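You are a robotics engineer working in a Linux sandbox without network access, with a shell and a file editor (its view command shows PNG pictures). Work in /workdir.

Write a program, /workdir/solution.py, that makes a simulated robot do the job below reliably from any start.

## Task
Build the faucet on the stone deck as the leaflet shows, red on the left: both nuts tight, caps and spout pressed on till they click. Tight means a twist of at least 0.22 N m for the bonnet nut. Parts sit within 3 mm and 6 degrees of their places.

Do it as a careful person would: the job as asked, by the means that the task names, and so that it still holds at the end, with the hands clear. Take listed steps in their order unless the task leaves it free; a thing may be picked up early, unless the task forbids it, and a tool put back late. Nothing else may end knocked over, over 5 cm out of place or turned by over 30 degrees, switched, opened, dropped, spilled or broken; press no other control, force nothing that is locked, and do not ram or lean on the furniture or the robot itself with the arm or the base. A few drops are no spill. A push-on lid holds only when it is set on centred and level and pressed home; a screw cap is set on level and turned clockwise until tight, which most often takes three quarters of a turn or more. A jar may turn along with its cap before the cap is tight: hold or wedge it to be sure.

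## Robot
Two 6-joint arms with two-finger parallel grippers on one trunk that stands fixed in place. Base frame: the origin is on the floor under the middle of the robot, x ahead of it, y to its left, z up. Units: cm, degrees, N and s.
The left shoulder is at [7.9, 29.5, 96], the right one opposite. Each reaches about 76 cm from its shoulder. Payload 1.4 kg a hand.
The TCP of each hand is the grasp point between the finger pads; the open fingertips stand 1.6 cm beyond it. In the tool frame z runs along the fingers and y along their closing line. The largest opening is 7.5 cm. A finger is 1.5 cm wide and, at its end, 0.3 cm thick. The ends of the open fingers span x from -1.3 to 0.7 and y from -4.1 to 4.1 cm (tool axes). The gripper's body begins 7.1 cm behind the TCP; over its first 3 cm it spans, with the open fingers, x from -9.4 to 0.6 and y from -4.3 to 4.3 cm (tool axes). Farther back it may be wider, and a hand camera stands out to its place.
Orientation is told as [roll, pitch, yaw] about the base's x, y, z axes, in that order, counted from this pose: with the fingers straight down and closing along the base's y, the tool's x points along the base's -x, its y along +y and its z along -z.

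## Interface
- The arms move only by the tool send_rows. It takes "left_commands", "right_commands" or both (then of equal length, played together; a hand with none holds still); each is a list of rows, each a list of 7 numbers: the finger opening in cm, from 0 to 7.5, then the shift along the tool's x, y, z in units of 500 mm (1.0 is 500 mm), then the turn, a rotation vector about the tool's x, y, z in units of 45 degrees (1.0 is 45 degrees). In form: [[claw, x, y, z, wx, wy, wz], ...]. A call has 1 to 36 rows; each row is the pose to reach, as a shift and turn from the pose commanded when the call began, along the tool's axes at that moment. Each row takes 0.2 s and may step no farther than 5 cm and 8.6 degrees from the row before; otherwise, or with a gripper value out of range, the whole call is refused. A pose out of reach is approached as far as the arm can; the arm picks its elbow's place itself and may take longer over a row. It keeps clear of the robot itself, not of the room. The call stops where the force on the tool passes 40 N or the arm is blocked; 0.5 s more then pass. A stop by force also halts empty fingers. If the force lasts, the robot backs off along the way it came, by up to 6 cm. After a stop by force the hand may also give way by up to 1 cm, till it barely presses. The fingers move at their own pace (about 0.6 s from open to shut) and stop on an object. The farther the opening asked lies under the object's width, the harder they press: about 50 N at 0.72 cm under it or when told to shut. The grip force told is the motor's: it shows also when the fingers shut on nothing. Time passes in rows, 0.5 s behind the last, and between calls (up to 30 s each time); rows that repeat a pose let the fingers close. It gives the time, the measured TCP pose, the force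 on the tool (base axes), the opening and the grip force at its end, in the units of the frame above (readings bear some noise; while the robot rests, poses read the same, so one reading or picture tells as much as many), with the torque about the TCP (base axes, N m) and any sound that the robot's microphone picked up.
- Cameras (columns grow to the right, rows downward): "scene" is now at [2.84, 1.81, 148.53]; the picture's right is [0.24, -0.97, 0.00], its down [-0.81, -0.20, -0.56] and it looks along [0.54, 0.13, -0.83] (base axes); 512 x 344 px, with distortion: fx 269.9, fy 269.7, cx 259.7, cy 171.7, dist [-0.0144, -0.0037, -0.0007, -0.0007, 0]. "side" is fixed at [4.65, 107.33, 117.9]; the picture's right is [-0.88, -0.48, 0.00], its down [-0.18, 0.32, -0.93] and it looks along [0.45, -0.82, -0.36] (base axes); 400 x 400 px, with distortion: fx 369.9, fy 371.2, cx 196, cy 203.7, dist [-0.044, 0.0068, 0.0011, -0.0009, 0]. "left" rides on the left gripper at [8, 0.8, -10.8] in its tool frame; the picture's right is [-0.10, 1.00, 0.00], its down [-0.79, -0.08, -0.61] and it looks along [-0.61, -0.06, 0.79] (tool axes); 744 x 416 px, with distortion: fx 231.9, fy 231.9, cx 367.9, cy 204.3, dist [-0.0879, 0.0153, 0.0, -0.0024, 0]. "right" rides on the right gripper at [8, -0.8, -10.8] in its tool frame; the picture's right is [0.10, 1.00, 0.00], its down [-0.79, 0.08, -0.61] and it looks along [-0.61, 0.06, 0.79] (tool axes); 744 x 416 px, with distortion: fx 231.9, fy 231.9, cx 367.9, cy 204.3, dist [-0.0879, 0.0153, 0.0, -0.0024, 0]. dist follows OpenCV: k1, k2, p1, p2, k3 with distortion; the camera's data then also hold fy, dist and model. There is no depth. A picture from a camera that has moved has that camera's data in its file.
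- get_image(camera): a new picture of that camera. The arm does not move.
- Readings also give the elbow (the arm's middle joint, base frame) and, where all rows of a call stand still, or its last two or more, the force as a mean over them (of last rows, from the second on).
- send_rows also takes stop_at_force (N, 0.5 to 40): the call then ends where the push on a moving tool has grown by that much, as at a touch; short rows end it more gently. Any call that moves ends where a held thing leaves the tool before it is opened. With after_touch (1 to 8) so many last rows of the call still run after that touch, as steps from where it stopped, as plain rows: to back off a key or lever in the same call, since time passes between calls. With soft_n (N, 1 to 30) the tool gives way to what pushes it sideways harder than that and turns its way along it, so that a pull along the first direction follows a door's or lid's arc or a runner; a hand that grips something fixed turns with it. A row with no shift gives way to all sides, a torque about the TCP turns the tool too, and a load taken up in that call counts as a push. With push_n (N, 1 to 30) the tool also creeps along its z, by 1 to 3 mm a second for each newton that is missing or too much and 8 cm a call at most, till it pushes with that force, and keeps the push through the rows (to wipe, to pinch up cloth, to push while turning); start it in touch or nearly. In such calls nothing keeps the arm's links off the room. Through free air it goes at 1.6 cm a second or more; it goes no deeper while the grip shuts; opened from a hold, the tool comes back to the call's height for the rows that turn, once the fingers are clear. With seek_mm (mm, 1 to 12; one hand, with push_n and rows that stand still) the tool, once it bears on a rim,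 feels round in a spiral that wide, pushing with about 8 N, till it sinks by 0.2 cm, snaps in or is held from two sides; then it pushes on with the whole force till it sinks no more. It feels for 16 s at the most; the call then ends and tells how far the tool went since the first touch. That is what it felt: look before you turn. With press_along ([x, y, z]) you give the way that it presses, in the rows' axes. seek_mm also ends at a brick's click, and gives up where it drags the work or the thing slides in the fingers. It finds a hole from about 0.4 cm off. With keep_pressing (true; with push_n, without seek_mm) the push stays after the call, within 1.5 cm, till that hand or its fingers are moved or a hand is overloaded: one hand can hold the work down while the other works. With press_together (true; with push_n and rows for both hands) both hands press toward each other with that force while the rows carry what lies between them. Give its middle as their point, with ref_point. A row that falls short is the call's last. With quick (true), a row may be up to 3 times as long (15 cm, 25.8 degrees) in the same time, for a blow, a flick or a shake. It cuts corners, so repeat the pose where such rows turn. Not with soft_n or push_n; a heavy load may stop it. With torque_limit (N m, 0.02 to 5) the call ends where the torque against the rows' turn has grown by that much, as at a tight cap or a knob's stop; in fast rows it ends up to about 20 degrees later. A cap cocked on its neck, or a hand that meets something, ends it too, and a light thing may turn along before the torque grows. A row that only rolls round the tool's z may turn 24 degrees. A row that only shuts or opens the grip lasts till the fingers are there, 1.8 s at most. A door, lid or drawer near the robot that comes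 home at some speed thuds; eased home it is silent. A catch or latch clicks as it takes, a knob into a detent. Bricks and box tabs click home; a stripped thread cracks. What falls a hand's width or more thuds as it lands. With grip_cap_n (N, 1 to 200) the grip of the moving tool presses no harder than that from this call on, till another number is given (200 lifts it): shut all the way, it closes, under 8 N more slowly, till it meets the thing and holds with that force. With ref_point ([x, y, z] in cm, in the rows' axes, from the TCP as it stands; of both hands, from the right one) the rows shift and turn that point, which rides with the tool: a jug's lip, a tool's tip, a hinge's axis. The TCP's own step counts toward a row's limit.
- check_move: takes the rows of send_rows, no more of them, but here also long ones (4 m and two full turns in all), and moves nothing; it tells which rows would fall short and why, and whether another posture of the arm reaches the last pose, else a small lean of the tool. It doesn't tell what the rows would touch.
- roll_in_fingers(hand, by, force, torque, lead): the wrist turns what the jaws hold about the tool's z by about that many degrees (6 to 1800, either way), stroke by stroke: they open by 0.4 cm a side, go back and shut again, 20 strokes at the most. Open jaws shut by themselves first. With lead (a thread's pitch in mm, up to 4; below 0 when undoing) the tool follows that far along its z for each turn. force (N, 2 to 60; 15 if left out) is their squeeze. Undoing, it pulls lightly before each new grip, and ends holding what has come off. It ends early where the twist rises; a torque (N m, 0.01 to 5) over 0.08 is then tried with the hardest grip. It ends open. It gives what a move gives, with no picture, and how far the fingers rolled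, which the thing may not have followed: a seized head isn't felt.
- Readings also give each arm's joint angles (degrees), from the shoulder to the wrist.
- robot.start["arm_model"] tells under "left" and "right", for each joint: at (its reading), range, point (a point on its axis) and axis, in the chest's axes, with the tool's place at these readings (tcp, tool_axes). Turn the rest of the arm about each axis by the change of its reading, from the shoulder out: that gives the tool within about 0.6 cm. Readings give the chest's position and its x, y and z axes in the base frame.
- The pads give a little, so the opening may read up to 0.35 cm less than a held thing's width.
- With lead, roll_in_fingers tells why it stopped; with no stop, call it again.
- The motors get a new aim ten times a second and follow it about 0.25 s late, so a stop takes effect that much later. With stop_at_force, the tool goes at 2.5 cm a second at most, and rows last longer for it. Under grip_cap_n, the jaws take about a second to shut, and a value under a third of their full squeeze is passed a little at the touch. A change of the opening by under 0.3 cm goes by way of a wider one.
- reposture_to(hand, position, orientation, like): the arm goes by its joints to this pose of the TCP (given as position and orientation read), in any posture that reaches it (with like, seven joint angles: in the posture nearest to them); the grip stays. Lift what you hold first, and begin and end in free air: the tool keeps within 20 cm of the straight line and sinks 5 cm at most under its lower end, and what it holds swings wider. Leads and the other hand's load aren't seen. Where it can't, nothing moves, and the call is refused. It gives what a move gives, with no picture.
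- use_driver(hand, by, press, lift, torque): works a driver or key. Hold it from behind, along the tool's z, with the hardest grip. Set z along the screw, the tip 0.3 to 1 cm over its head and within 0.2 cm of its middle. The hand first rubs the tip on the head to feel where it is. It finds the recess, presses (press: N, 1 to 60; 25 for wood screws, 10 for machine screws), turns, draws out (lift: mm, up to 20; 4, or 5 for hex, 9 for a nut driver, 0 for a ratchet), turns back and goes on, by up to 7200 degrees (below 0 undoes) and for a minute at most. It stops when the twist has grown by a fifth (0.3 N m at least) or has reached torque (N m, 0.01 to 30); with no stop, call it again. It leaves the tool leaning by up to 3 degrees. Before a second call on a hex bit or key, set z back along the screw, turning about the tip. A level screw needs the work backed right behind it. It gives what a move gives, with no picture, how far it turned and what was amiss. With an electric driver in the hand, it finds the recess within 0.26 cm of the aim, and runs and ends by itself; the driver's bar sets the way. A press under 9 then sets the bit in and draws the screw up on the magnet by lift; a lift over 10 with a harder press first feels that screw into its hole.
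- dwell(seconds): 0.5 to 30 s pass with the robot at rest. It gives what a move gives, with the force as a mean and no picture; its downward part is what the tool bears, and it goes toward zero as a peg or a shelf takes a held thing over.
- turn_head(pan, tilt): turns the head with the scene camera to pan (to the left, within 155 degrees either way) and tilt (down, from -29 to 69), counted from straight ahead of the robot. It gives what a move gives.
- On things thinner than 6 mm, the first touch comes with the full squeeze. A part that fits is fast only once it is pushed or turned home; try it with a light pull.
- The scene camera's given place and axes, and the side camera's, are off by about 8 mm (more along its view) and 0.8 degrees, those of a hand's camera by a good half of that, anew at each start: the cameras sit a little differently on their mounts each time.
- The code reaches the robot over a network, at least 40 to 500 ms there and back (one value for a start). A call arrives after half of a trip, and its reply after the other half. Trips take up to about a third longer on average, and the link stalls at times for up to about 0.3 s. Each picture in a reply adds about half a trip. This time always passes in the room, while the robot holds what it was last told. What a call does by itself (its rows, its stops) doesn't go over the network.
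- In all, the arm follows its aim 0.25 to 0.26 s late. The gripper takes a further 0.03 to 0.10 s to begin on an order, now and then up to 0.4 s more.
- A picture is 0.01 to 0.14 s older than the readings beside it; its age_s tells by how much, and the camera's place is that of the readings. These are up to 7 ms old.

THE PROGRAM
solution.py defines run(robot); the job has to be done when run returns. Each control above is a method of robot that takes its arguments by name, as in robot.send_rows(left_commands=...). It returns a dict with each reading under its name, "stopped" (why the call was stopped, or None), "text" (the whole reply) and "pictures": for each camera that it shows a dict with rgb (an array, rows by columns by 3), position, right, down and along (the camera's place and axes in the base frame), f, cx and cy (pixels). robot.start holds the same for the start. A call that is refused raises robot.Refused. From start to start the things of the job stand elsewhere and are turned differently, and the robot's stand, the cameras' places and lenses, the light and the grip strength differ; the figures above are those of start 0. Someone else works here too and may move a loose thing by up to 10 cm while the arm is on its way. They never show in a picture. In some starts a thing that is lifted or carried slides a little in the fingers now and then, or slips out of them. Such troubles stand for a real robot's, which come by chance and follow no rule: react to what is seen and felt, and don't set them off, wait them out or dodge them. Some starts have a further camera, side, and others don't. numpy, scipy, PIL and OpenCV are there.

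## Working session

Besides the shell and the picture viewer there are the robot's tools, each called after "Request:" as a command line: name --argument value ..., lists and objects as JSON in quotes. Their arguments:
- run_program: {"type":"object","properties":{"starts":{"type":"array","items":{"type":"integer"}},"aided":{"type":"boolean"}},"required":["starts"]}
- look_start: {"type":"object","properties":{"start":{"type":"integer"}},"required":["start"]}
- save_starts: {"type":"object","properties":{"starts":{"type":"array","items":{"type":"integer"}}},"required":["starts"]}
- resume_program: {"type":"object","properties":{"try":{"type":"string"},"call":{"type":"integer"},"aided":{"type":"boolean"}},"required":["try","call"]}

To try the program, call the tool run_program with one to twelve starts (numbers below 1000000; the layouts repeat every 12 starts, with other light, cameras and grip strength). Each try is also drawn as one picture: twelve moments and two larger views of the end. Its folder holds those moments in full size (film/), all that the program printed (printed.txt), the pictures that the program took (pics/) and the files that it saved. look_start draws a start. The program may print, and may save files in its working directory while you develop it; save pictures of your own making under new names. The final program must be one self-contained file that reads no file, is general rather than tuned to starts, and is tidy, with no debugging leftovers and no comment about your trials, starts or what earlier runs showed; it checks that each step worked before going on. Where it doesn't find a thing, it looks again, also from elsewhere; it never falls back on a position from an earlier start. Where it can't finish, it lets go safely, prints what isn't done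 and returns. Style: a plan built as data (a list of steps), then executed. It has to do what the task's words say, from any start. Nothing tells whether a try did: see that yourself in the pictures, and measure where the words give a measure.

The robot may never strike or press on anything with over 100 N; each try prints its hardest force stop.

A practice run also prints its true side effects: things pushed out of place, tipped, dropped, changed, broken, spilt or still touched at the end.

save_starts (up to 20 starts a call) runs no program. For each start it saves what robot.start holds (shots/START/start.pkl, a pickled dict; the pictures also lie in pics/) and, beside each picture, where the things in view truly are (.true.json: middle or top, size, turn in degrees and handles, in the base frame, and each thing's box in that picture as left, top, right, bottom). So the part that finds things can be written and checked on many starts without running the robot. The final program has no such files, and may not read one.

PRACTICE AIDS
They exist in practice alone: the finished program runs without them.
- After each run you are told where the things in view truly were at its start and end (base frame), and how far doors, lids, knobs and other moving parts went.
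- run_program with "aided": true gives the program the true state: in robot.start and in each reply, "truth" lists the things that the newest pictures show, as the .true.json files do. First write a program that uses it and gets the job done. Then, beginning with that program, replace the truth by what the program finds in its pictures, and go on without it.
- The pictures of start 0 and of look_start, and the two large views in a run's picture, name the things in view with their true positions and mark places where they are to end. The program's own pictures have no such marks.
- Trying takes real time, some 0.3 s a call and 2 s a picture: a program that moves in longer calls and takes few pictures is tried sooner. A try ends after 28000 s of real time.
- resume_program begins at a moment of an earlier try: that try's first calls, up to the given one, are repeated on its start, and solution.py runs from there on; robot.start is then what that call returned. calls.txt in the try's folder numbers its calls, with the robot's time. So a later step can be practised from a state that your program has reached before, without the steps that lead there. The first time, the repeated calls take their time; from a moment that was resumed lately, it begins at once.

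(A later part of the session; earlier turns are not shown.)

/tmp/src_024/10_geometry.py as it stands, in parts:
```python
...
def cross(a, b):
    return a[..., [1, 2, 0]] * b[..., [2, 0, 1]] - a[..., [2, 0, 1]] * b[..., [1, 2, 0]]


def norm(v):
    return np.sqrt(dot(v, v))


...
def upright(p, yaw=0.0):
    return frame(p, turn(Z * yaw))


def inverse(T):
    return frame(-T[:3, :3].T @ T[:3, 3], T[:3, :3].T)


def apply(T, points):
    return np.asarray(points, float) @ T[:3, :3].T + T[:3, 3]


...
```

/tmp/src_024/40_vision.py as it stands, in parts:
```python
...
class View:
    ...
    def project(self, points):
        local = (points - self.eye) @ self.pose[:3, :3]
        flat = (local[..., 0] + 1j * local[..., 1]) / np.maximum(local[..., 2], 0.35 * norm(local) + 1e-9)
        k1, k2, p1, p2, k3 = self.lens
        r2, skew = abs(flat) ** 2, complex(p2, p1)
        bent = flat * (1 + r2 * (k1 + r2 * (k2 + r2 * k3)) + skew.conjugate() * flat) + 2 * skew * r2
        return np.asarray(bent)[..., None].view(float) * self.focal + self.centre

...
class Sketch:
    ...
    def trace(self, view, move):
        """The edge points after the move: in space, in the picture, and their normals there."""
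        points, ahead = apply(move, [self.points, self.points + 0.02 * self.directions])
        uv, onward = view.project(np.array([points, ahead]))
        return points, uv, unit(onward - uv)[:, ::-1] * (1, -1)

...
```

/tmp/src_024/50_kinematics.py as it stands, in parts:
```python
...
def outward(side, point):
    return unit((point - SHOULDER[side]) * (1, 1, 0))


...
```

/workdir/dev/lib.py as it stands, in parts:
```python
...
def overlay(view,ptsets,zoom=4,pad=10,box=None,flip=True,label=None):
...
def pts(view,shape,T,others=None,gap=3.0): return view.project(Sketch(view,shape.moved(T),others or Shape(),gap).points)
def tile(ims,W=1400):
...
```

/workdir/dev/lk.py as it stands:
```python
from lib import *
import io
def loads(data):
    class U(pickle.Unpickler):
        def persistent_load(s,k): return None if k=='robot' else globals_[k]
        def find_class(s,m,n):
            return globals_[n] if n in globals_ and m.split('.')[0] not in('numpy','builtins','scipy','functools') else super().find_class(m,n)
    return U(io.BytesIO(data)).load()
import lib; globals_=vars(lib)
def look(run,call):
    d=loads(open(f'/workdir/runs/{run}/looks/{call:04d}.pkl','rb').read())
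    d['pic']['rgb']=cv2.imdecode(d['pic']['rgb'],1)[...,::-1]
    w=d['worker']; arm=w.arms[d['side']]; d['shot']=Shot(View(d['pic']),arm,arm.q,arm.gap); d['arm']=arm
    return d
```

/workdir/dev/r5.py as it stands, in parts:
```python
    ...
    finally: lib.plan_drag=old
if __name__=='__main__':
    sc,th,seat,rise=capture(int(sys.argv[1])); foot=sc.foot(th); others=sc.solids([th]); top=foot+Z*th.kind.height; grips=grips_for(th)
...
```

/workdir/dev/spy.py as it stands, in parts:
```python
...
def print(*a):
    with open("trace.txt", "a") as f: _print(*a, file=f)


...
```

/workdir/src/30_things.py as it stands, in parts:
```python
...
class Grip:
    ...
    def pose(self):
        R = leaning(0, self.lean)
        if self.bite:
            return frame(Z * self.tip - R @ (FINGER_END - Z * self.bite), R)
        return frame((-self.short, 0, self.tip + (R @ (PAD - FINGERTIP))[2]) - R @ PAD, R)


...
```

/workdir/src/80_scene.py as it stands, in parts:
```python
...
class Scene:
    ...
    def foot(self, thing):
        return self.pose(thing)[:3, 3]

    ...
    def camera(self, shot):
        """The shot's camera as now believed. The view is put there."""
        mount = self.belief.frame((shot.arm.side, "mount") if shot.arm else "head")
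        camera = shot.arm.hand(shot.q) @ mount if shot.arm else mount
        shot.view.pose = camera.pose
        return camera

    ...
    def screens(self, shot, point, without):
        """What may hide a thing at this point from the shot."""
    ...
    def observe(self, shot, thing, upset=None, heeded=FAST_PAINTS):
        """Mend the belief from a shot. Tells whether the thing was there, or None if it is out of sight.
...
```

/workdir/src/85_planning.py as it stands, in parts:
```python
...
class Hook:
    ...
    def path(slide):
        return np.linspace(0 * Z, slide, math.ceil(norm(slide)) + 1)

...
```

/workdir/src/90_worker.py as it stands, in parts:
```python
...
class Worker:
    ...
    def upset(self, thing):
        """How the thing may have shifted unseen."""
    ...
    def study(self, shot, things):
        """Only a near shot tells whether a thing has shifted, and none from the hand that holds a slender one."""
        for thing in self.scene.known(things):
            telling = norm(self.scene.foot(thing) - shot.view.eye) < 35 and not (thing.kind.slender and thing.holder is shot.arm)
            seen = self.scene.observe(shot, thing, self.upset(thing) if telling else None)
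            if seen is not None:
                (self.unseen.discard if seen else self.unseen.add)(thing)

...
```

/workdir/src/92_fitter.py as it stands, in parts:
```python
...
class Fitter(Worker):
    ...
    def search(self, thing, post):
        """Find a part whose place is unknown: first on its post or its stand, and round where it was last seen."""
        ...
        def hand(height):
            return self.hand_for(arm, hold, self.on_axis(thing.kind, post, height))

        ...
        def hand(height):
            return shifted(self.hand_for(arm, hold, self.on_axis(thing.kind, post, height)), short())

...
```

View /tmp/a.png

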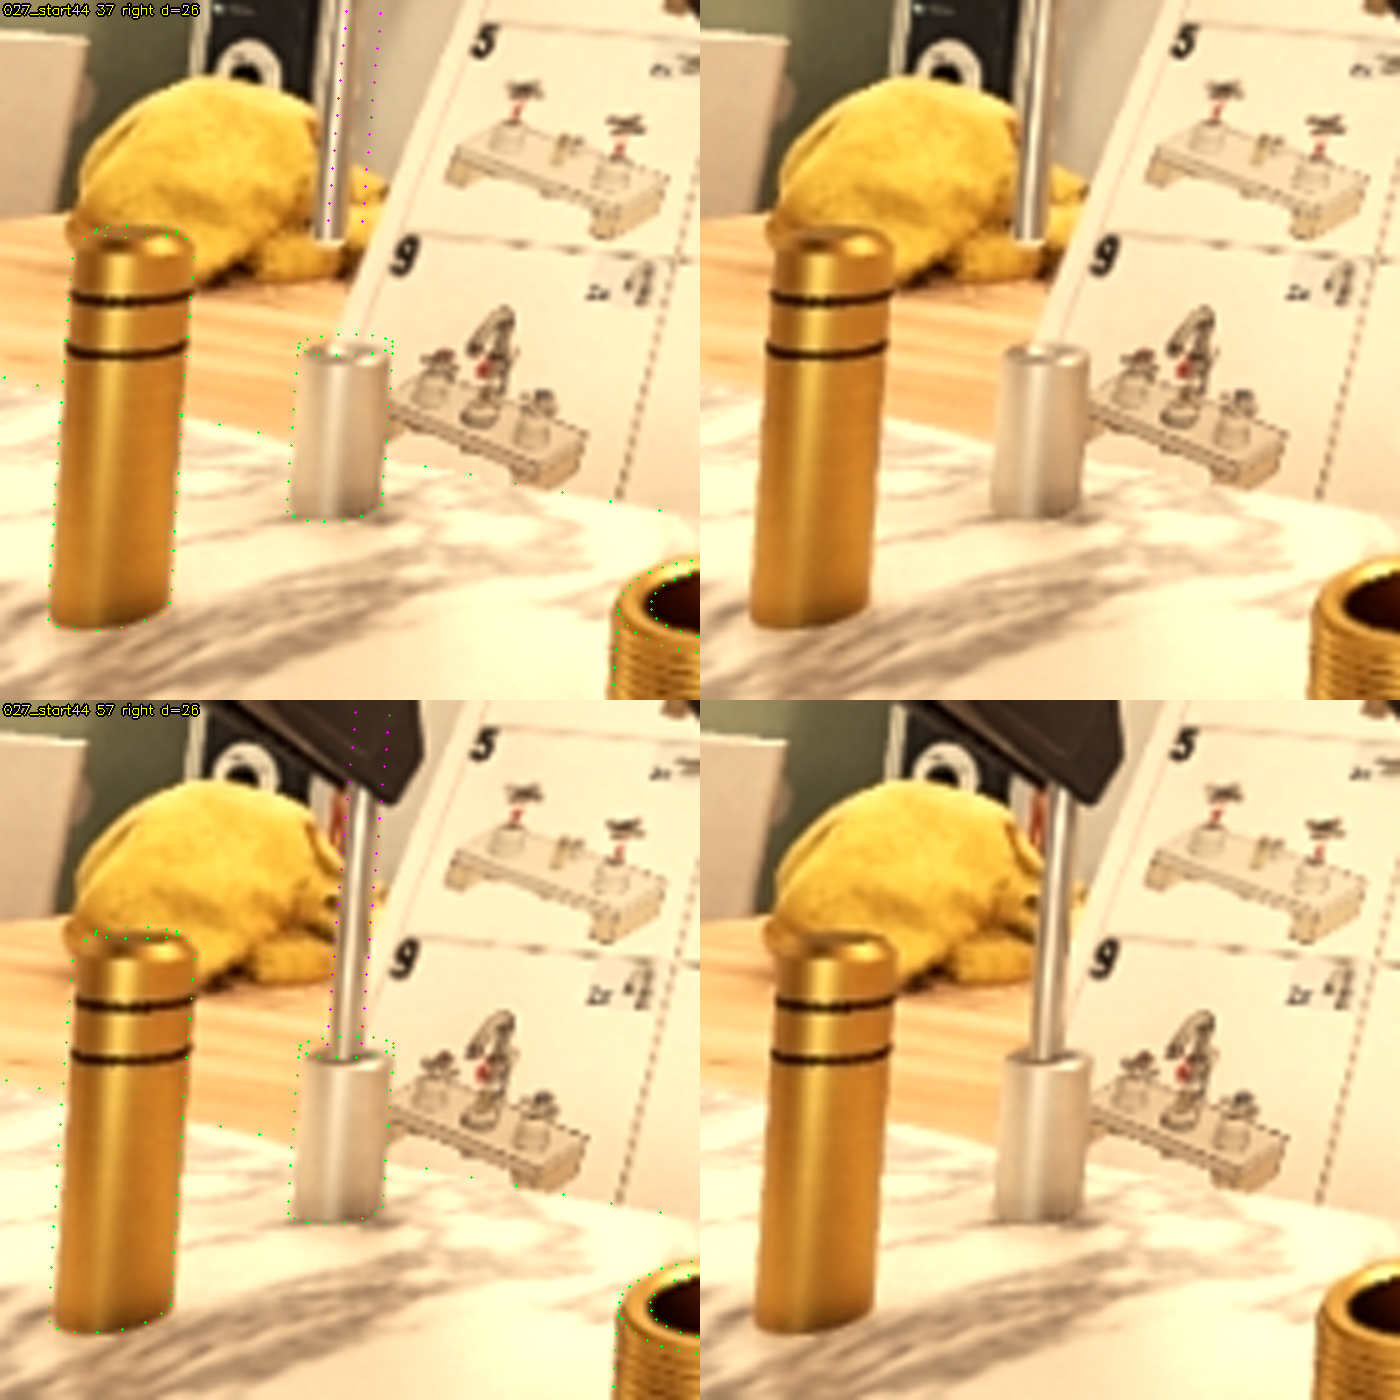

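```bash
cd /workdir && for r in runs/02[4-7]_start*; do echo "== $r"; awk '/STEP [0-9]+ fit lift rod/,/STEP [0-9]+ fit white/' $r/trace.txt | grep -E "look|press|insert|slip_on|fit lift" | cut -c1-150 | (head -0; tail -n 7); done | head -150
```

```text
== runs/024_start36
  insert left lean 45 tip 4.5 off 1 spare 12.0
    look[540] d:F.42/.43 lr:T.47/.47 err [ 0.19  0.12 -0.1 ] tilt 1/1 deckpos [ 3.3  -0.04] foot 6.6
    look[542] d:T.76 lr:T.42/.39 err [ 0.17 -0.   -0.05] tilt 1/1 deckpos [ 3.4  -0.04] foot 4.6
    look[546] d:T.81 lr:T.41/.43 err [ 0.21 -0.03 -0.03] tilt 1/1 deckpos [3.6  0.16] foot 3.4
    press[548] 4  F [-6.1  0.1  6.5] gap 0.47 foot [ 3.95 -0.25 -0.09]
    look[553] d:T.42/.41 lr:T.34 err [0.02 0.03 0.02] tilt 0/1 deckpos [ 3.8  -0.03] foot -0.0
STEP 30 press_home lift rod guide call 553 t 965.9 cpu 76
== runs/024_start37
== runs/024_start38
  insert left lean 60 tip 4.5 off 7 spare 18.2
    look[803] d:F.41/.43 lr:T.56/.55 err [0.35 0.26 0.03] tilt 1/1 deckpos [ 3.4 -0.4] foot 6.6
    look[805] d:T.70/.72 lr:T.55/.55 err [ 0.28  0.05 -0.07] tilt 1/1 deckpos [ 3.5 -0.4] foot 4.6
    look[809] d:T.74/.75 lr:T.54/.51 err [ 0.2  -0.04 -0.16] tilt 1/1 deckpos [ 4.  -0.1] foot 3.6
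    press[813] 4  F [-3.2  1.2  4.3] gap 0.48 foot [ 3.99 -0.01 -0.11]
    look[818] d:T.46/.47 lr:T.56 err [0.04 0.02 0.05] tilt 0/1 deckpos [3.8 0. ] foot -0.0
STEP 30 press_home lift rod guide call 818 t 1675.3 cpu 243
== runs/024_start39
  insert left lean 41 tip 4.5 off 4 spare 12.6
    look[563] d:T.43/.43 lr:T.39/.38 err [ 0.3   0.03 -0.03] tilt 0/1 deckpos [ 3.3 -0.2] foot 6.7
    look[565] d:T.78 lr:T.45/.45 err [ 0.29 -0.01 -0.06] tilt 0/1 deckpos [3.2 0.1] foot 4.5
    look[570] d:T.78 lr:T.38/.41 err [ 0.31 -0.02 -0.04] tilt 0/1 deckpos [3.5 0.1] foot 3.3
    press[572] 4  F [-5.   1.8  5.9] gap 0.45 foot [ 4.19 -0.21 -0.13]
    look[577] d:F.41/.41 lr:T.32 err [-0.06 -0.03  0.04] tilt 0/1 deckpos [3.9 0. ] foot -0.0
STEP 30 press_home lift rod guide call 577 t 1089.3 cpu 86
== runs/024_start40
    look[569] d:T.70/.72 lr:T.42/.40 err [-0.17  0.14  0.26] tilt 1/1 deckpos [3.71 0.01] foot 6.3
    look[571] d:T.76 lr:T.43/.43 err [-0.11  0.14  0.32] tilt 1/1 deckpos [3.71 0.01] foot 4.1
    look[577] d:T.77 lr:T.45/.47 err [-0.1   0.05  0.35] tilt 1/2 deckpos [4.01 0.09] foot 3.0
    press[579] 4  F [-7.8  2.3  4.8] gap 0.47 foot [ 3.86 -0.18  3.13]
    press[580] 8 {'seek_mm': 4} F [-6.9  2.3  1.1] gap 0.47 foot [ 4.35 -0.3   0.26]
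    look[585] d:T.76/.78 lr:T.51 err [0.04 0.   0.08] tilt 0/1 deckpos [3.81 0.  ] foot -0.0
STEP 30 press_home lift rod guide call 585 t 1064.0 cpu 124
== runs/024_start41
  insert left lean 49 tip 4.5 off 4 spare 23.1
    look[610] d:T.74/.75 lr:F.30/.33 err [-0.02  0.01 -0.03] tilt 1/0 deckpos [3.66 0.26] foot 6.7
    look[612] d:T.71/.71 lr:T.38/.38 err [ 0.2  -0.04 -0.09] tilt 0/1 deckpos [ 3.7  -0.41] foot 4.5
    look[619] d:T.71/.71 lr:T.37/.40 err [ 0.15 -0.01 -0.06] tilt 0/1 deckpos [ 3.58 -0.01] foot 3.6
    press[624] 4  F [-6.4 -0.2  2.8] gap 0.48 foot [ 3.67  0.3  -0.13]
    look[629] d:T.75/.74 lr:T.42 err [ 0.02 -0.01  0.  ] tilt 0/2 deckpos [3.76 0.09] foot -0.0
STEP 30 press_home lift rod guide call 629 t 1159.6 cpu 88
== runs/025_start37
== runs/026_start42
  insert right lean 52 tip 4.5 off -1 spare 5.5
    look[545] d:T.42/.42 lr:T.52/.57 err [0.21 0.15 0.34] tilt 1/1 deckpos [ 3.41 -0.18] foot 6.3
    look[547] d:T.73/.74 lr:T.54/.54 err [0.25 0.19 0.42] tilt 1/2 deckpos [ 3.41 -0.18] foot 4.3
    look[552] d:T.72/.75 lr:T.49/.50 err [0.29 0.29 0.44] tilt 1/2 deckpos [ 3.6  -0.07] foot 2.9
    press[558] 4  F [-4.  -2.4  6.6] gap 0.47 foot [4.05 0.18 0.24]
    look[563] d:T.43/.43 lr:T.44 err [-0.09 -0.03 -0.01] tilt 0/1 deckpos [3.9  0.04] foot -0.0
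STEP 31 press_home lift rod guide call 563 t 1059.5 cpu 84
== runs/026_start43
  insert left lean 60 tip 4.5 off 1 spare 16.2
    look[544] d:T.71/.72 lr:T.40/.39 err [ 0.9   0.02 -0.5 ] tilt 22/2 deckpos [ 2.62 -0.41] foot 7.1
    look[546] d:T.73/.74 lr:T.41/.43 err [ 1.    0.04 -0.45] tilt 21/2 deckpos [ 2.71 -0.11] foot 4.9
    look[551] d:T.73/.73 lr:T.38/.42 err [ 1.01 -0.06 -0.53] tilt 21/1 deckpos [2.9 0.1] foot 4.0
    press[553] 4  F [-1.8 -0.2  7.1] gap 0.46 foot [ 4.4  -0.01 -0.8 ]
    look[558] d:T.73/.75 lr:T.34 err [ 0.49 -0.04  0.05] tilt 20/0 deckpos [3.3  0.02] foot -0.1
STEP 31 press_home lift rod guide call 558 t 1136.3 cpu 92
== runs/026_start44
press_home lift rod guide: the lift rod slipped out of the fingers
press_home lift rod guide: the lift rod is out of reach
press_home lift rod guide: the lift rod is out of reach
press_home lift rod guide: the lift rod is out of reach
press_home lift rod guide: the lift rod is out of reach
    look[641] d:T.68/.70 t:F.14 tb:T.45 ch:T.37/.37 bic:T.50 lr:F.06/.08 err [-10.86 -18.65   6.66] tilt 90/91
press_home lift rod guide: the lift rod is not where it was
== runs/026_start45
  insert right lean 71 tip 6.5 off -4 spare 3.5
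    look[557] lr:T.51/.54 err [0.35 0.42 0.38] tilt 1/2 deckpos [ 3.26 -0.59] foot 6.1
    look[559] d:T.70/.72 lr:T.49/.52 err [0.38 0.22 0.5 ] tilt 1/2 deckpos [ 3.27 -0.49] foot 3.1
    look[563] d:T.73/.72 lr:T.48/.51 err [0.38 0.26 0.52] tilt 1/0 deckpos [ 3.49 -0.31] foot 2.9
    press[565] 4  F [-12.7  -7.1   6.9] gap 0.47 foot [4.35 0.28 0.14]
    look[570] d:T.71/.72 lr:T.45 err [-0.    0.06  0.12] tilt 0/0 deckpos [ 3.81 -0.03] foot -0.0
STEP 31 press_home lift rod guide call 570 t 1278.9 cpu 85
== runs/026_start46
  insert left lean 56 tip 4.5 off -4 spare 18.5
    look[529] d:F.36/.37 lr:T.61/.63 err [ 0.22  0.11 -0.05] tilt 0/2 deckpos [3.41 0.  ] foot 6.4
    look[531] d:T.69/.69 lr:T.54/.53 err [ 0.25 -0.07  0.08] tilt 0/1 deckpos [3.32 0.11] foot 4.4
    look[536] d:T.64/.66 lr:T.51/.50 err [ 0.24 -0.1   0.09] tilt 0/2 deckpos [3.62 0.08] foot 3.2
    press[538] 4  F [-3.2  0.   3.1] gap 0.47 foot [ 4.08 -0.1   0.06]
    look[543] d:F.39/.39 lr:T.43 err [0.   0.04 0.09] tilt 0/0 deckpos [ 3.81 -0.03] foot -0.0
STEP 31 press_home lift rod guide call 543 t 1118.6 cpu 89
== runs/026_start47
    look[622] d:F.42/.42 lr:T.48/.52 err [-0.07  0.26 -0.29] tilt 1/2 deckpos [ 3.71 -0.11] foot 6.8
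    look[624] d:T.73/.74 lr:T.48/.50 err [-0.02  0.   -0.07] tilt 0/1 deckpos [ 3.61 -0.01] foot 4.7
    look[628] d:T.77 lr:T.42/.41 err [ 0.01  0.01 -0.11] tilt 1/2 deckpos [ 3.91 -0.1 ] foot 3.4
    press[632] 4  F [-4.8  2.1  5.3] gap 0.48 foot [ 3.96 -0.05  2.63]
    press[633] 8 {'seek_mm': 4} F [-12.1   2.4   4.3] gap 0.48 foot [ 4.6  -0.15 -0.13]
    look[638] d:T.44/.46 lr:T.43 err [0.01 0.   0.05] tilt 0/1 deckpos [ 3.81 -0.  ] foot -0.0
STEP 31 press_home lift rod guide call 638 t 1306.5 cpu 275
== runs/027_start36
    look[63] d:T.71 lr:T.44/.44 err [ 0.07  0.1  -0.36] tilt 1/0 deckpos [ 3.7  -0.04] foot 1.6
    look[67] d:F.40/.43 lr:F.30 err [-0.1   0.03  0.67] tilt 0/0 deckpos [ 3.9  -0.03] foot -0.0
STEP 31 press_home lift rod guide call 67 t 129.7 cpu 52
    look[70] d:F.40/.43 lr:T.32 err [-0.1   0.07  0.41] tilt 0/0 deckpos [ 3.9  -0.03] foot -0.0
    look[72] lr:T.38 err [-0.1   0.08  0.5 ] tilt 0/0 deckpos [ 3.9  -0.03] foot -0.0
    press[78] 14  F [-4.8 -0.1 14.3] gap 0.47 foot 
    look[83] d:T.43/.46 lr:F.27 err [-0.    0.03  0.25] tilt 0/0 deckpos [ 3.8  -0.03] foot -0.0
== runs/027_start43
    look[102] d:T.78 lr:T.49/.49 err [ 0.15 -0.06  0.56] tilt 2/0 deckpos [3.6  0.03] foot 1.8
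    look[104] d:T.76 lr:T.53/.52 err [ 0.16 -0.04  0.56] tilt 2/0 deckpos [3.6  0.03] foot 1.5
    look[106] d:T.76 lr:T.43/.46 err [0.2  0.06 0.56] tilt 2/0 deckpos [3.6  0.03] foot 1.1
    look[108] d:T.76/.77 lr:T.48/.48 err [ 0.19 -0.06  0.68] tilt 2/0 deckpos [3.6  0.03] foot 1.0
    look[110] d:T.76 lr:T.42/.44 err [ 0.27 -0.01  0.66] tilt 2/0 deckpos [3.6  0.03] foot 0.5
    look[114] d:T.69/.72 lr:T.49 err [0.01 0.06 0.1 ] tilt 0/0 deckpos [ 3.8  -0.07] foot -0.0
STEP 31 press_home lift rod guide call 114 t 189.5 cpu 59
== runs/027_start44
    look[163] d:F.13/.14 lr:F.28 err [-10.56   5.51  16.2 ] tilt 90/5 deckpos [13.79 -5.15] foot -6.7
press_home lift rod guide: the lift rod slipped out of the fingers
press_home lift rod guide: the left hand has no clear way
press_home lift rod guide: the left hand has no clear way
press_home lift rod guide: the left hand has no clear way
press_home lift rod guide: the left hand has no clear way
press_home lift rod guide: the left hand has no clear way
== runs/027_start45
    look[57] d:T.80 lr:T.46/.46 err [-0.02  0.    0.02] tilt 0/0 deckpos [ 3.81 -0.03] foot 2.4
    look[59] d:T.80 lr:T.46/.46 err [ 0.01 -0.01 -0.  ] tilt 0/0 deckpos [ 3.81 -0.03] foot 2.3
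    look[61] d:T.79 lr:T.43/.45 err [-0.01  0.02  0.09] tilt 0/0 deckpos [ 3.81 -0.03] foot 1.7
    look[63] d:T.79 lr:T.43/.41 err [-0.03 -0.    0.03] tilt 0/0 deckpos [ 3.81 -0.03] foot 1.5
    look[65] d:T.78 lr:T.46/.47 err [-0.07  0.01 -0.01] tilt 0/0 deckpos [ 3.81 -0.03] foot 1.3
    look[69] d:T.75/.75 lr:T.46 err [-0.09  0.04  0.04] tilt 0/0 deckpos [ 3.91 -0.04] foot -0.0
STEP 31 press_home lift rod guide call 69 t 150.8 cpu 58
```

```bash
cd /workdir && awk '/STEP [0-9]+ fit lift rod/,/STEP [0-9]+ fit white/' runs/026_start44/trace.txt | cut -c1-170 | head -24; for r in runs/01[5-9]_start* runs/02[0-6]_start*; do awk -v r=$r '/STEP [0-9]+ fit lift rod/{on=1} /STEP [0-9]+ press_home lift/{on=0} on&&/insert/{h=$2" "$4} on&&/look/{l=$0} on&&/press\[/{if(!p){sub(/.*err/,"err",l); print r,h,l,"|",$2,$(NF-2),$(NF-1),$NF; p=1} else print "      ",$0}' $r/trace.txt 2>/dev/null| cut -c1-190; done
```

```text
STEP 30 fit lift rod guide call 549 t 1070.0 cpu 94
  approach lift rod at [ 42.37 -26.87  74.78] left lean 60 tip 4.5 off -3 spare 5.4
    look[553] t:F.12 wrc:T.38/.37 lr:T.52/.51 err [-0.48  0.18  0.43] tilt 0/0
    look[555] lr:T.76 err [-0.46  0.18  0.41] tilt 0/0
    crept in 5, miss [ 0.08 -0.05  0.1 ]
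    shut gap 0.47 force 55.8
    look[563] lr:T.41/.29 err [-0.28  0.15  0.37] tilt 0/1 deckpos [ -7.47 -37.91] foot -0.4
  insert left lean 60 tip 4.5 off 3 spare 17.9
    look[567] d:F.37/.38 lr:T.48/.51 err [-0.2   0.17 -0.15] tilt 0/2 deckpos [ 3.82 -0.13] foot 6.6
    look[569] d:T.79 lr:T.49/.47 err [-0.11  0.05 -0.01] tilt 1/1 deckpos [ 3.72 -0.14] foot 4.6
    crept in 3, miss [-0.01  0.04  0.03]
    look[573] d:T.83 lr:T.44/.46 err [-0.15  0.06  0.01] tilt 1/2 deckpos [ 4.03 -0.22] foot 3.4
    crept in 1, miss [-0.03  0.07  0.01]
    press[575] 4  F [-4.4  0.9  6. ] gap 0.47 foot [ 5.17  0.03 -0.07]
    look[580] d:F.40/.40 lr:F.16 err [-10.11  -9.17  11.01] tilt 90/0 deckpos [13.25  9.85] foot -6.7
STEP 31 press_home lift rod guide call 580 t 1120.2 cpu 96
  approach lift rod at [56.38 10.15 80.49] left lean 41 tip 4.5 off 3 spare 10.4
    look[582] d:F.38/.40 tb:T.47 ch:T.39/.39 bic:T.75 lr:F.05 err [-10.11  -9.17  11.01] tilt 90/0 deckpos [13.25  9.85] foot -6.7
    look[584] lr:F.10 err [-10.11  -9.17  11.01] tilt 90/0 deckpos [13.25  9.85] foot -6.7
    crept in 4, miss [0.01 0.04 0.1 ]
    shut gap 0.0 force 43.3
press_home lift rod guide: the fingers missed the lift rod
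  searched[591] lift rod: truth [([67.5, 19.3, 74.3], 90)] (array([43.48, -8.59, 74.54]), '', 'err [-27.82 -27.53   0.53] tilt 90/87')
  approach lift rod at [43.48 -8.59 74.54] left lean -35 tip 7.6 bite 0.25 off 43 spare 15.6
runs/021_start1 left 60 err [-0.05  0.08 -0.11] tilt 2/2 deckpos [3.9  0.07] foot 3.4 | 4 3.96 -0.06 2.55]
runs/021_start11 left 60 err [ 0.09  0.08 -0.03] tilt 1/2 deckpos [ 3.82 -0.2 ] foot 3.4 | 4 4.13 -0.04 2.76]
           press[651] 8 {'seek_mm': 4} F [-9.1  3.   3.7] gap 0.49 foot [ 4.92 -0.2   0.01]
runs/021_start14 left 56 err [ 0.02 -0.02  0.32] tilt 1/1 deckpos [3.9 0.1] foot 3.2 | 4 3.9 -0.1 0.31]
runs/021_start17 left 49 err [ 0.08  0.01 -0.08] tilt 1/1 deckpos [3.76 0.09] foot 3.5 | 4 -0.02 -0. ]
runs/021_start24 left 41 err [-0.42  0.05  1.09] tilt 5/2 deckpos [ 4.1  -0.03] foot 2.4 | 4 3.85 -0.07 1.66]
runs/021_start3 left 41 err [ 0.55 -0.05 -0.07] tilt 0/1 deckpos [3.4 0.1] foot 3.4 | 4 4.29 -0.27 -0.18]
runs/021_start4 left 56 err [ 0.3  -0.03 -0.12] tilt 1/2 deckpos [ 3.7  -0.09] foot 3.4 | 4 4.13 -0. -0.18]
runs/021_start7 left 60 err [ 0.15 -0.07 -0.02] tilt 0/2 deckpos [3.7  0.13] foot 3.3 | 4 4.06 -0.08 0.09]
runs/021_start8 left 60 err [-0.21  0.11  0.65] tilt 1/1 deckpos [ 4.12 -0.11] foot 2.9 | 4 [3.88 0.04 3.49]
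           press[547] 8 {'seek_mm': 4} F [-8.2  3.5  4.2] gap 0.48 foot [ 4.49 -0.1   0.6 ]
runs/022_start11 left 60 err [-0.18  0.08  0.53] tilt 1/7 deckpos [ 3.31 -0.03] foot 3.0 | 4 4.33 -0.04 0.59]
runs/022_start3 left 41 err [ 0.49 -0.07 -0.05] tilt 1/1 deckpos [3.5 0.1] foot 3.4 | 4 4.29 -0.25 -0.16]
runs/022_start4 left 60 err [ 0.24 -0.04 -0.02] tilt 0/2 deckpos [3.71 0.01] foot 3.5 | 4 4.1 -0.03 -0.07]
runs/024_start36 left 45 err [ 0.21 -0.03 -0.03] tilt 1/1 deckpos [3.6  0.16] foot 3.4 | 4 3.95 -0.25 -0.09]
runs/024_start38 left 60 err [ 0.2  -0.04 -0.16] tilt 1/1 deckpos [ 4.  -0.1] foot 3.6 | 4 3.99 -0.01 -0.11]
runs/024_start39 left 41 err [ 0.31 -0.02 -0.04] tilt 0/1 deckpos [3.5 0.1] foot 3.3 | 4 4.19 -0.21 -0.13]
runs/024_start40 left 60 err [-0.1   0.05  0.35] tilt 1/2 deckpos [4.01 0.09] foot 3.0 | 4 3.86 -0.18 3.13]
           press[580] 8 {'seek_mm': 4} F [-6.9  2.3  1.1] gap 0.47 foot [ 4.35 -0.3   0.26]
runs/024_start41 left 49 err [ 0.15 -0.01 -0.06] tilt 0/1 deckpos [ 3.58 -0.01] foot 3.6 | 4 3.67 0.3 -0.13]
runs/026_start42 right 52 err [0.29 0.29 0.44] tilt 1/2 deckpos [ 3.6  -0.07] foot 2.9 | 4 [4.05 0.18 0.24]
runs/026_start43 left 60 err [ 1.01 -0.06 -0.53] tilt 21/1 deckpos [2.9 0.1] foot 4.0 | 4 -0.01 -0.8 ]
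runs/026_start44 left 60 err [-0.15  0.06  0.01] tilt 1/2 deckpos [ 4.03 -0.22] foot 3.4 | 4 5.17 0.03 -0.07]
runs/026_start45 right 71 err [0.38 0.26 0.52] tilt 1/0 deckpos [ 3.49 -0.31] foot 2.9 | 4 [4.35 0.28 0.14]
runs/026_start46 left 56 err [ 0.24 -0.1   0.09] tilt 0/2 deckpos [3.62 0.08] foot 3.2 | 4 4.08 -0.1 0.06]
runs/026_start47 left 60 err [ 0.01  0.01 -0.11] tilt 1/2 deckpos [ 3.91 -0.1 ] foot 3.4 | 4 3.96 -0.05 2.63]
           press[633] 8 {'seek_mm': 4} F [-12.1   2.4   4.3] gap 0.48 foot [ 4.6  -0.15 -0.13]
```

```bash
cd /workdir/dev && cat > z2.py <<'E'
from lk import *
def show(run,call,zoom=3,half=(58,75),h=5.5):
    d=look(run,call); w=d['worker']; sc=w.scene; shot=d['shot']
    w.study(shot,d['things']); sc.camera(shot); v=shot.view
    rod=d['things'][-1]
    c=v.project(apply(sc.pose(rod),Z*3.0))
    box=np.r_[c-half,c+half]
    a=overlay(v,[pts(v,rod.shape,sc.pose(rod),sc.screens(shot,sc.foot(rod),rod),5)],zoom,box=box,label=f'{run} {call} {d["side"]} d={norm(v.eye-sc.foot(rod)):.0f}')
    return [a]
ims=sum([show(f'{a.split(":")[0]}_start{a.split(":")[1]}',int(a.split(':')[2])) for a in sys.argv[1:]],[])
cv2.imwrite('/tmp/a.png',tile(ims,1400))
E
python3 z2.py 026:44:567 026:44:573 026:43:544 026:45:563 024:41:610 024:39:570 026:42:552 027:44:98
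```

```text
(no output)
```

View /tmp/a.png

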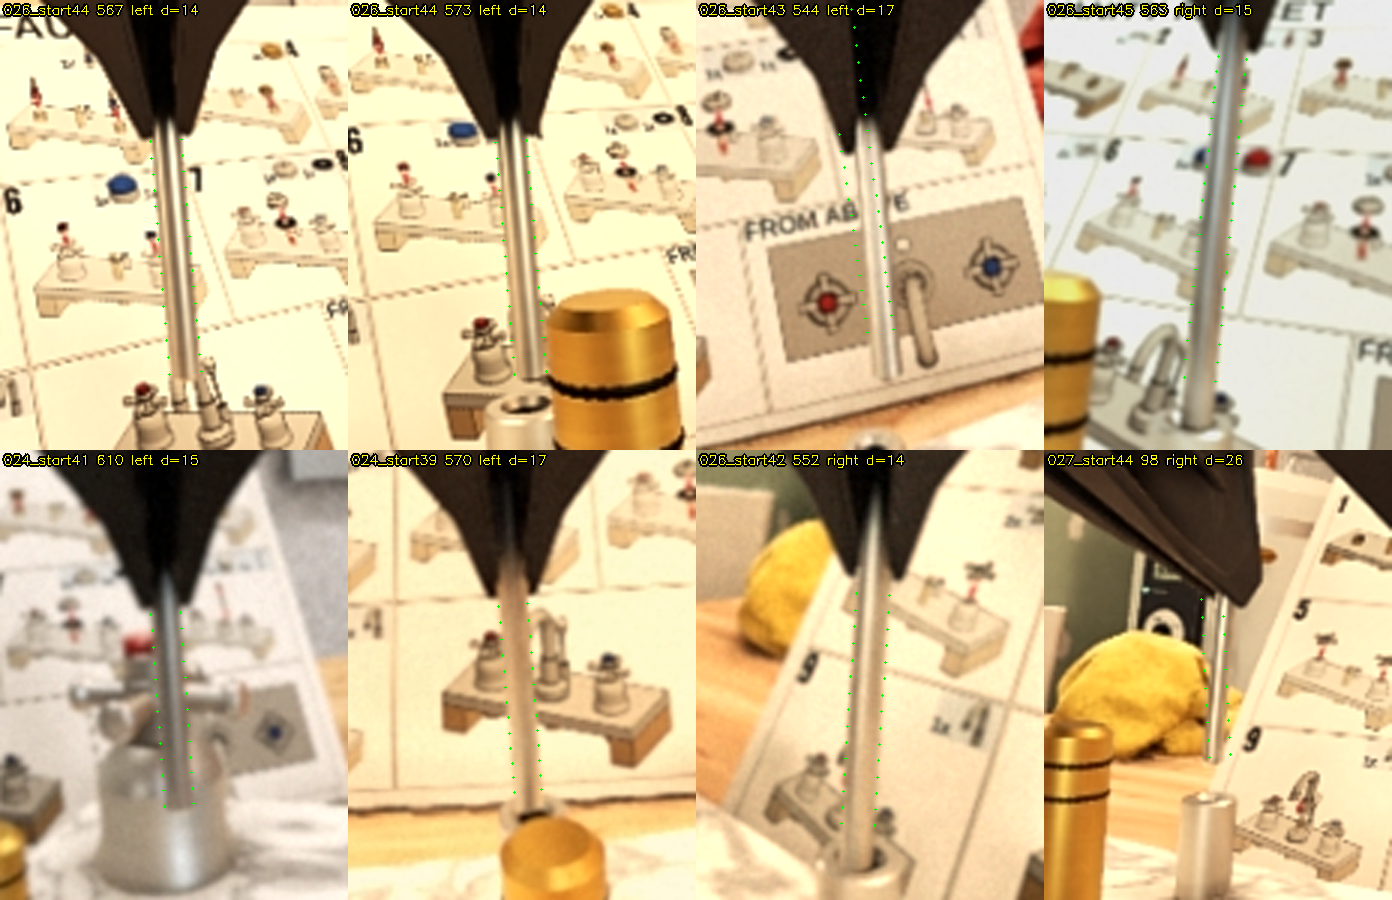

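```bash
cd /workdir/dev && sed -n 1,157p ../src/20_shapes.py | grep -n "def lathe" -A22; python3 - <<'E'
from lk import *
d=look('026_start44',573)
for t in d['truth']:
    if t['name'] in('lift rod','faucet deck','white rod cap'): print(t)
E
```

```text
135:def lathe(*rows):
136-    """A turned part from rows of (from z, to z, radius there, radius here, paint, rims, bore)."""
137-    return joined([cone(Z * z0, Z * z1, *rest) for z0, z1, *rest in rows])
138-
139-
140-def tube(path, radius):
141-    return joined([cone(a, b, radius, radius) for a, b in zip(path, path[1:])])
142-
143-
144-def block(corners, lines=()):
145-    """The convex hull of the corners. lines are the pairs of them that show as edges."""
146-    corners = np.array(corners, float)
147-    return Shape(blocks=[np.unique(ConvexHull(corners).equations.round(5), axis=0)], lines=[corners[list(pair)] for pair in lines])
148-
149-
150-def box(lo, hi, shown=False):
151-    lines = [(i, i | bit) for i in range(8) for bit in (1, 2, 4) if shown and not i & bit]
152-    return block(list(itertools.product(*zip(lo, hi))), lines)
153-
154-
155-def painted(half, height, paint):
156-    """Marks all over a level rectangle."""
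157-    return Shape(marks=[(*half * share, height, paint) for share in itertools.product((-0.8, -0.3, 0.3, 0.8), repeat=2)])
{'name': 'faucet deck', 'centre': [53.6, 10.4, 80.2], 'size': [32.0, 13.0, 12.4], 'yaw': -94.0, 'tilt': 0, 'foot_top_z': [74.0, 86.4]}
{'name': 'lift rod', 'centre': [57.6, 9.9, 88.7], 'size': [0.6, 0.6, 9.5], 'yaw': -53.0, 'tilt': 1, 'foot_top_z': [84.0, 93.5]}
{'name': 'white rod cap', 'centre': [36.0, -36.9, 75.1], 'size': [1.8, 1.8, 2.2], 'yaw': -6.0, 'tilt': 0, 'foot_top_z': [74.0, 76.2]}
```

```bash
cd /workdir/dev && cat > z3.py <<'E'
from lk import *
import re
def truth_of(d,name): 
    return [t for t in d['truth'] or [] if t['name']==name]
def rodlooks(run):
    txt=open(f'/workdir/runs/{run}/trace.txt').read()
    m=re.search(r'STEP \d+ fit lift rod.*?shut gap(.*?)(press\[|align\[)',txt,re.S)
    return [int(x) for x in re.findall(r'look\[(\d+)\]',m.group(1))] if m else []
def err(d,T):
    sc=d['worker'].scene; t=truth_of(d,'faucet deck')[0]; r=truth_of(d,'lift rod')[0]
    G=upright((*t['centre'][:2],74),t['yaw']+90)@inverse(sc.pose(sc.deck))
    e=apply(G@T,Z*4.7)-r['centre']; o=outward(d['side'],T[:3,3])
    return np.array([e@o,e@cross(Z,o),e[2]])
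if __name__=='__main__':
  A=[]
  for p in sorted(glob.glob('/workdir/runs/02[1-7]_start*')):
    run=os.path.basename(p)
    try:
        L=rodlooks(run)
        if len(L)<3: continue
        d0=look(run,L[0]); rod0=d0['things'][-1]; P0=d0['worker'].scene.belief.poses[rod0]
        d=look(run,L[2]); w=d['worker']; sc=w.scene; rod=d['things'][-1]
        sc.observe(d['shot'],sc.deck,upset=w.upset(sc.deck))
        H=d['arm'].hand().pose
        a,b=err(d,sc.pose(rod)),err(d,H@P0); A.append(np.r_[a,b])
        print(run,a,b)
    except Exception as e: print(run,'x',repr(e)[:80])
  print(np.mean(A,0),np.std(A,0))
E
python3 z3.py
```

```text
021_start1 x AttributeError("'Shape' object has no attribute 'items'")
021_start11 x AttributeError("'Shape' object has no attribute 'items'")
021_start14 x AttributeError("'Shape' object has no attribute 'items'")
021_start17 x AttributeError("'Shape' object has no attribute 'items'")
021_start24 x AttributeError("'Shape' object has no attribute 'items'")
021_start3 x AttributeError("'Shape' object has no attribute 'items'")
021_start4 x AttributeError("'Shape' object has no attribute 'items'")
021_start7 x AttributeError("'Shape' object has no attribute 'items'")
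021_start8 x AttributeError("'Shape' object has no attribute 'items'")
022_start11 x AttributeError("'Shape' object has no attribute 'items'")
022_start3 x AttributeError("'Shape' object has no attribute 'items'")
022_start4 x AttributeError("'Shape' object has no attribute 'items'")
024_start36 [ 0.18  0.   -0.04] [0.09 0.   0.19]
024_start38 [ 0.28  0.13 -0.05] [0.22 0.11 0.01]
024_start39 [ 0.29  0.01 -0.05] [0.17 0.01 0.06]
024_start40 [-0.16  0.11  0.32] [-0.07  0.11  0.31]
024_start41 [ 0.12 -0.01 -0.12] [-0.01 -0.03 -0.18]
026_start42 [ 0.24 -0.    0.4 ] [ 0.07 -0.    0.38]
026_start43 [ 0.76  0.36 -0.44] [-0.13  0.08  0.09]
026_start44 [-0.17  0.01 -0.01] [-0.44 -0.02  0.11]
026_start45 [0.34 0.01 0.47] [0.14 0.01 0.44]
026_start46 [0.24 0.   0.11] [0.15 0.02 0.38]
026_start47 [-0.08 -0.01 -0.1 ] [-0.18 -0.01 -0.11]
[0.19 0.06 0.04 0.   0.03 0.15] [0.25 0.11 0.25 0.19 0.05 0.2 ]
```

```bash
cd /workdir && grep -n "^def \|^class " src/85_planning.py; sed -n '/^def plan_way/,$p' src/85_planning.py; sed -n '/^def clearances/,/^$/p' src/85_planning.py
```

```text
14:class Hold:
34:def grips_for(thing):
42:def clearances(obstacles, side, poses, balls):
52:class Site:
109:def cheapest(totals, needs, bound):
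123:def best_carry(source, target, misfit, bound=40):
131:def misfits(kind, swivels=False):
137:def free_spots(scene, thing):
154:class Stop:
162:def stops_for(scene, thing, grips):
182:class Leg:
190:def plan_leg(scene, thing, pose, seat, rise):
224:def examine_best(site, bound=40):
230:class Hook:
244:def plan_drag(scene, thing, seat, rise):
279:def plan_stroke(scene, thing, wanted):
294:def plan_way(obstacles, side, start, goal, balls):
320:def plan_watch(obstacles, shunned, side, points):
def plan_way(obstacles, side, start, goal, balls):
    """Straight stretches from start to goal that keep clear: as few and as low as will do. None if there are none."""
    def room(poses):
        return np.minimum(*clearances(obstacles, side, poses, balls)).min(1)

    ends, best = room([start, goal]), (-2.0, None)
    q_start, spare_start = solve(side, start)
    across = cross(Z, outward(side, start[:3, 3]))
    dodges = 0 * Z, -6 * start[:3, 2], 5 * across, -5 * across
    for dodge, by_home, rise in itertools.product(dodges, (False, True), (None, 0, 3, 6, 10, 15, 21)):
        stops, level = [shifted(start, dodge), goal], max(start[2, 3], goal[2, 3]) + (rise or 0)
        if rise is not None:
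            stops[1:1] = [within_reach(side, shifted(end, Z * (level - end[2, 3]))) if level > end[2, 3] + 0.5 else None for end in stops]
        if by_home:
            stops.insert(len(stops) // 2, polar(side, heading(outward(side, (start + goal)[:3, 3] / 2)), 40, level, 25))
        stops = [start] * bool(dodge.any()) + [stop for stop in stops if stop is not None]
        poses = np.array([pose for a, b in zip(stops, stops[1:]) for pose in line(a, b)])
        q, spare = solve(side, poses)
        if spare.min() > min(0.7, spare_start - 0.04) and leeway(q).min() > min(2, leeway(q_start) - 1):
            rooms, wanted = room(poses), np.minimum(*(end - 0.2 + 0.3 * norm((poses - pose)[:, :2, 3]) for end, pose in zip(ends, (start, goal))))
            if (rooms > np.minimum(wanted, 3.0)).all():
                return stops[1:]
            best = max(best, ((rooms - np.minimum(wanted, 1.8)).min(), stops[1:]), key=lambda option: option[0])
    return best[1]


def plan_watch(obstacles, shunned, side, points):
    """Two poses from which the hand's camera sees these points well, the nearer one last. They also keep off the shunned shape."""
    def is_good(i):
        hidden = (obstacles + (fingers(FULLY_OPEN) + PALM).moved(poses[i])).hides(points, cameras[i, :3, 3])
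        return not hidden.any() and np.min(clearances(obstacles + shunned, side, poses[i:i + 1], hand_balls(side, FULLY_OPEN))) > 4

    bearing = heading(outward(side, points[0]))
    choices = itertools.product(range(-40, 41, 8), range(28, 70, 4), (91, 95, 99), (10, 25, 40, 55), (-30, 0, 30))
    poses = np.array([frame(polar(side, bearing + aside, radius, height, 0)[:3, 3], leaning(bearing + aside + twist, lean))
                      for aside, radius, height, lean, twist in choices])
    poses = poses[strain(side, poses) < 3]
    cameras = poses @ CAMERA_MOUNT[side]
    rays = points - cameras[:, None, :3, 3]
    seen, ranges, nearest = rays @ cameras[:, :3, :3], norm(rays[:, 0]), {}
    shown = (abs(seen[..., :2]) < seen[..., 2:] * (1.1, 0.7)).all((1, 2))
    for i in sorted(np.flatnonzero(shown), key=ranges.item):
        sector = heading(rays[i, 0]) // 10
        if sector not in nearest and is_good(i):
            nearest[sector] = i
    if len(nearest) < 2:
        raise Mishap(f"the {side} hand finds no place to watch from")
    near, far = max(map(list, itertools.combinations(nearest.values(), 2)),
                    key=lambda pair: abs(cross(*rays[pair, 0])[2]) / ranges[pair].prod() ** 2)
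    return poses[far], poses[near]
def clearances(obstacles, side, poses, balls):
    """For each pose of the hand and each of its balls: the room to the obstacles, and the height over the bench.
    The last ball also stands for the rest of the arm."""
    poses = np.array(poses)
    points = balls[:, :3] @ poses[:, :3, :3].transpose(0, 2, 1) + poses[:, None, :3, 3]
    room = obstacles.distance(points) - balls[:, 3]
    room[:, -1] = np.minimum(room[:, -1], obstacles.distance(links(side, poses)).min(1) - LINK_RADIUS)
    return room, points[..., 2] - balls[:, 3] - BENCH_Z
```

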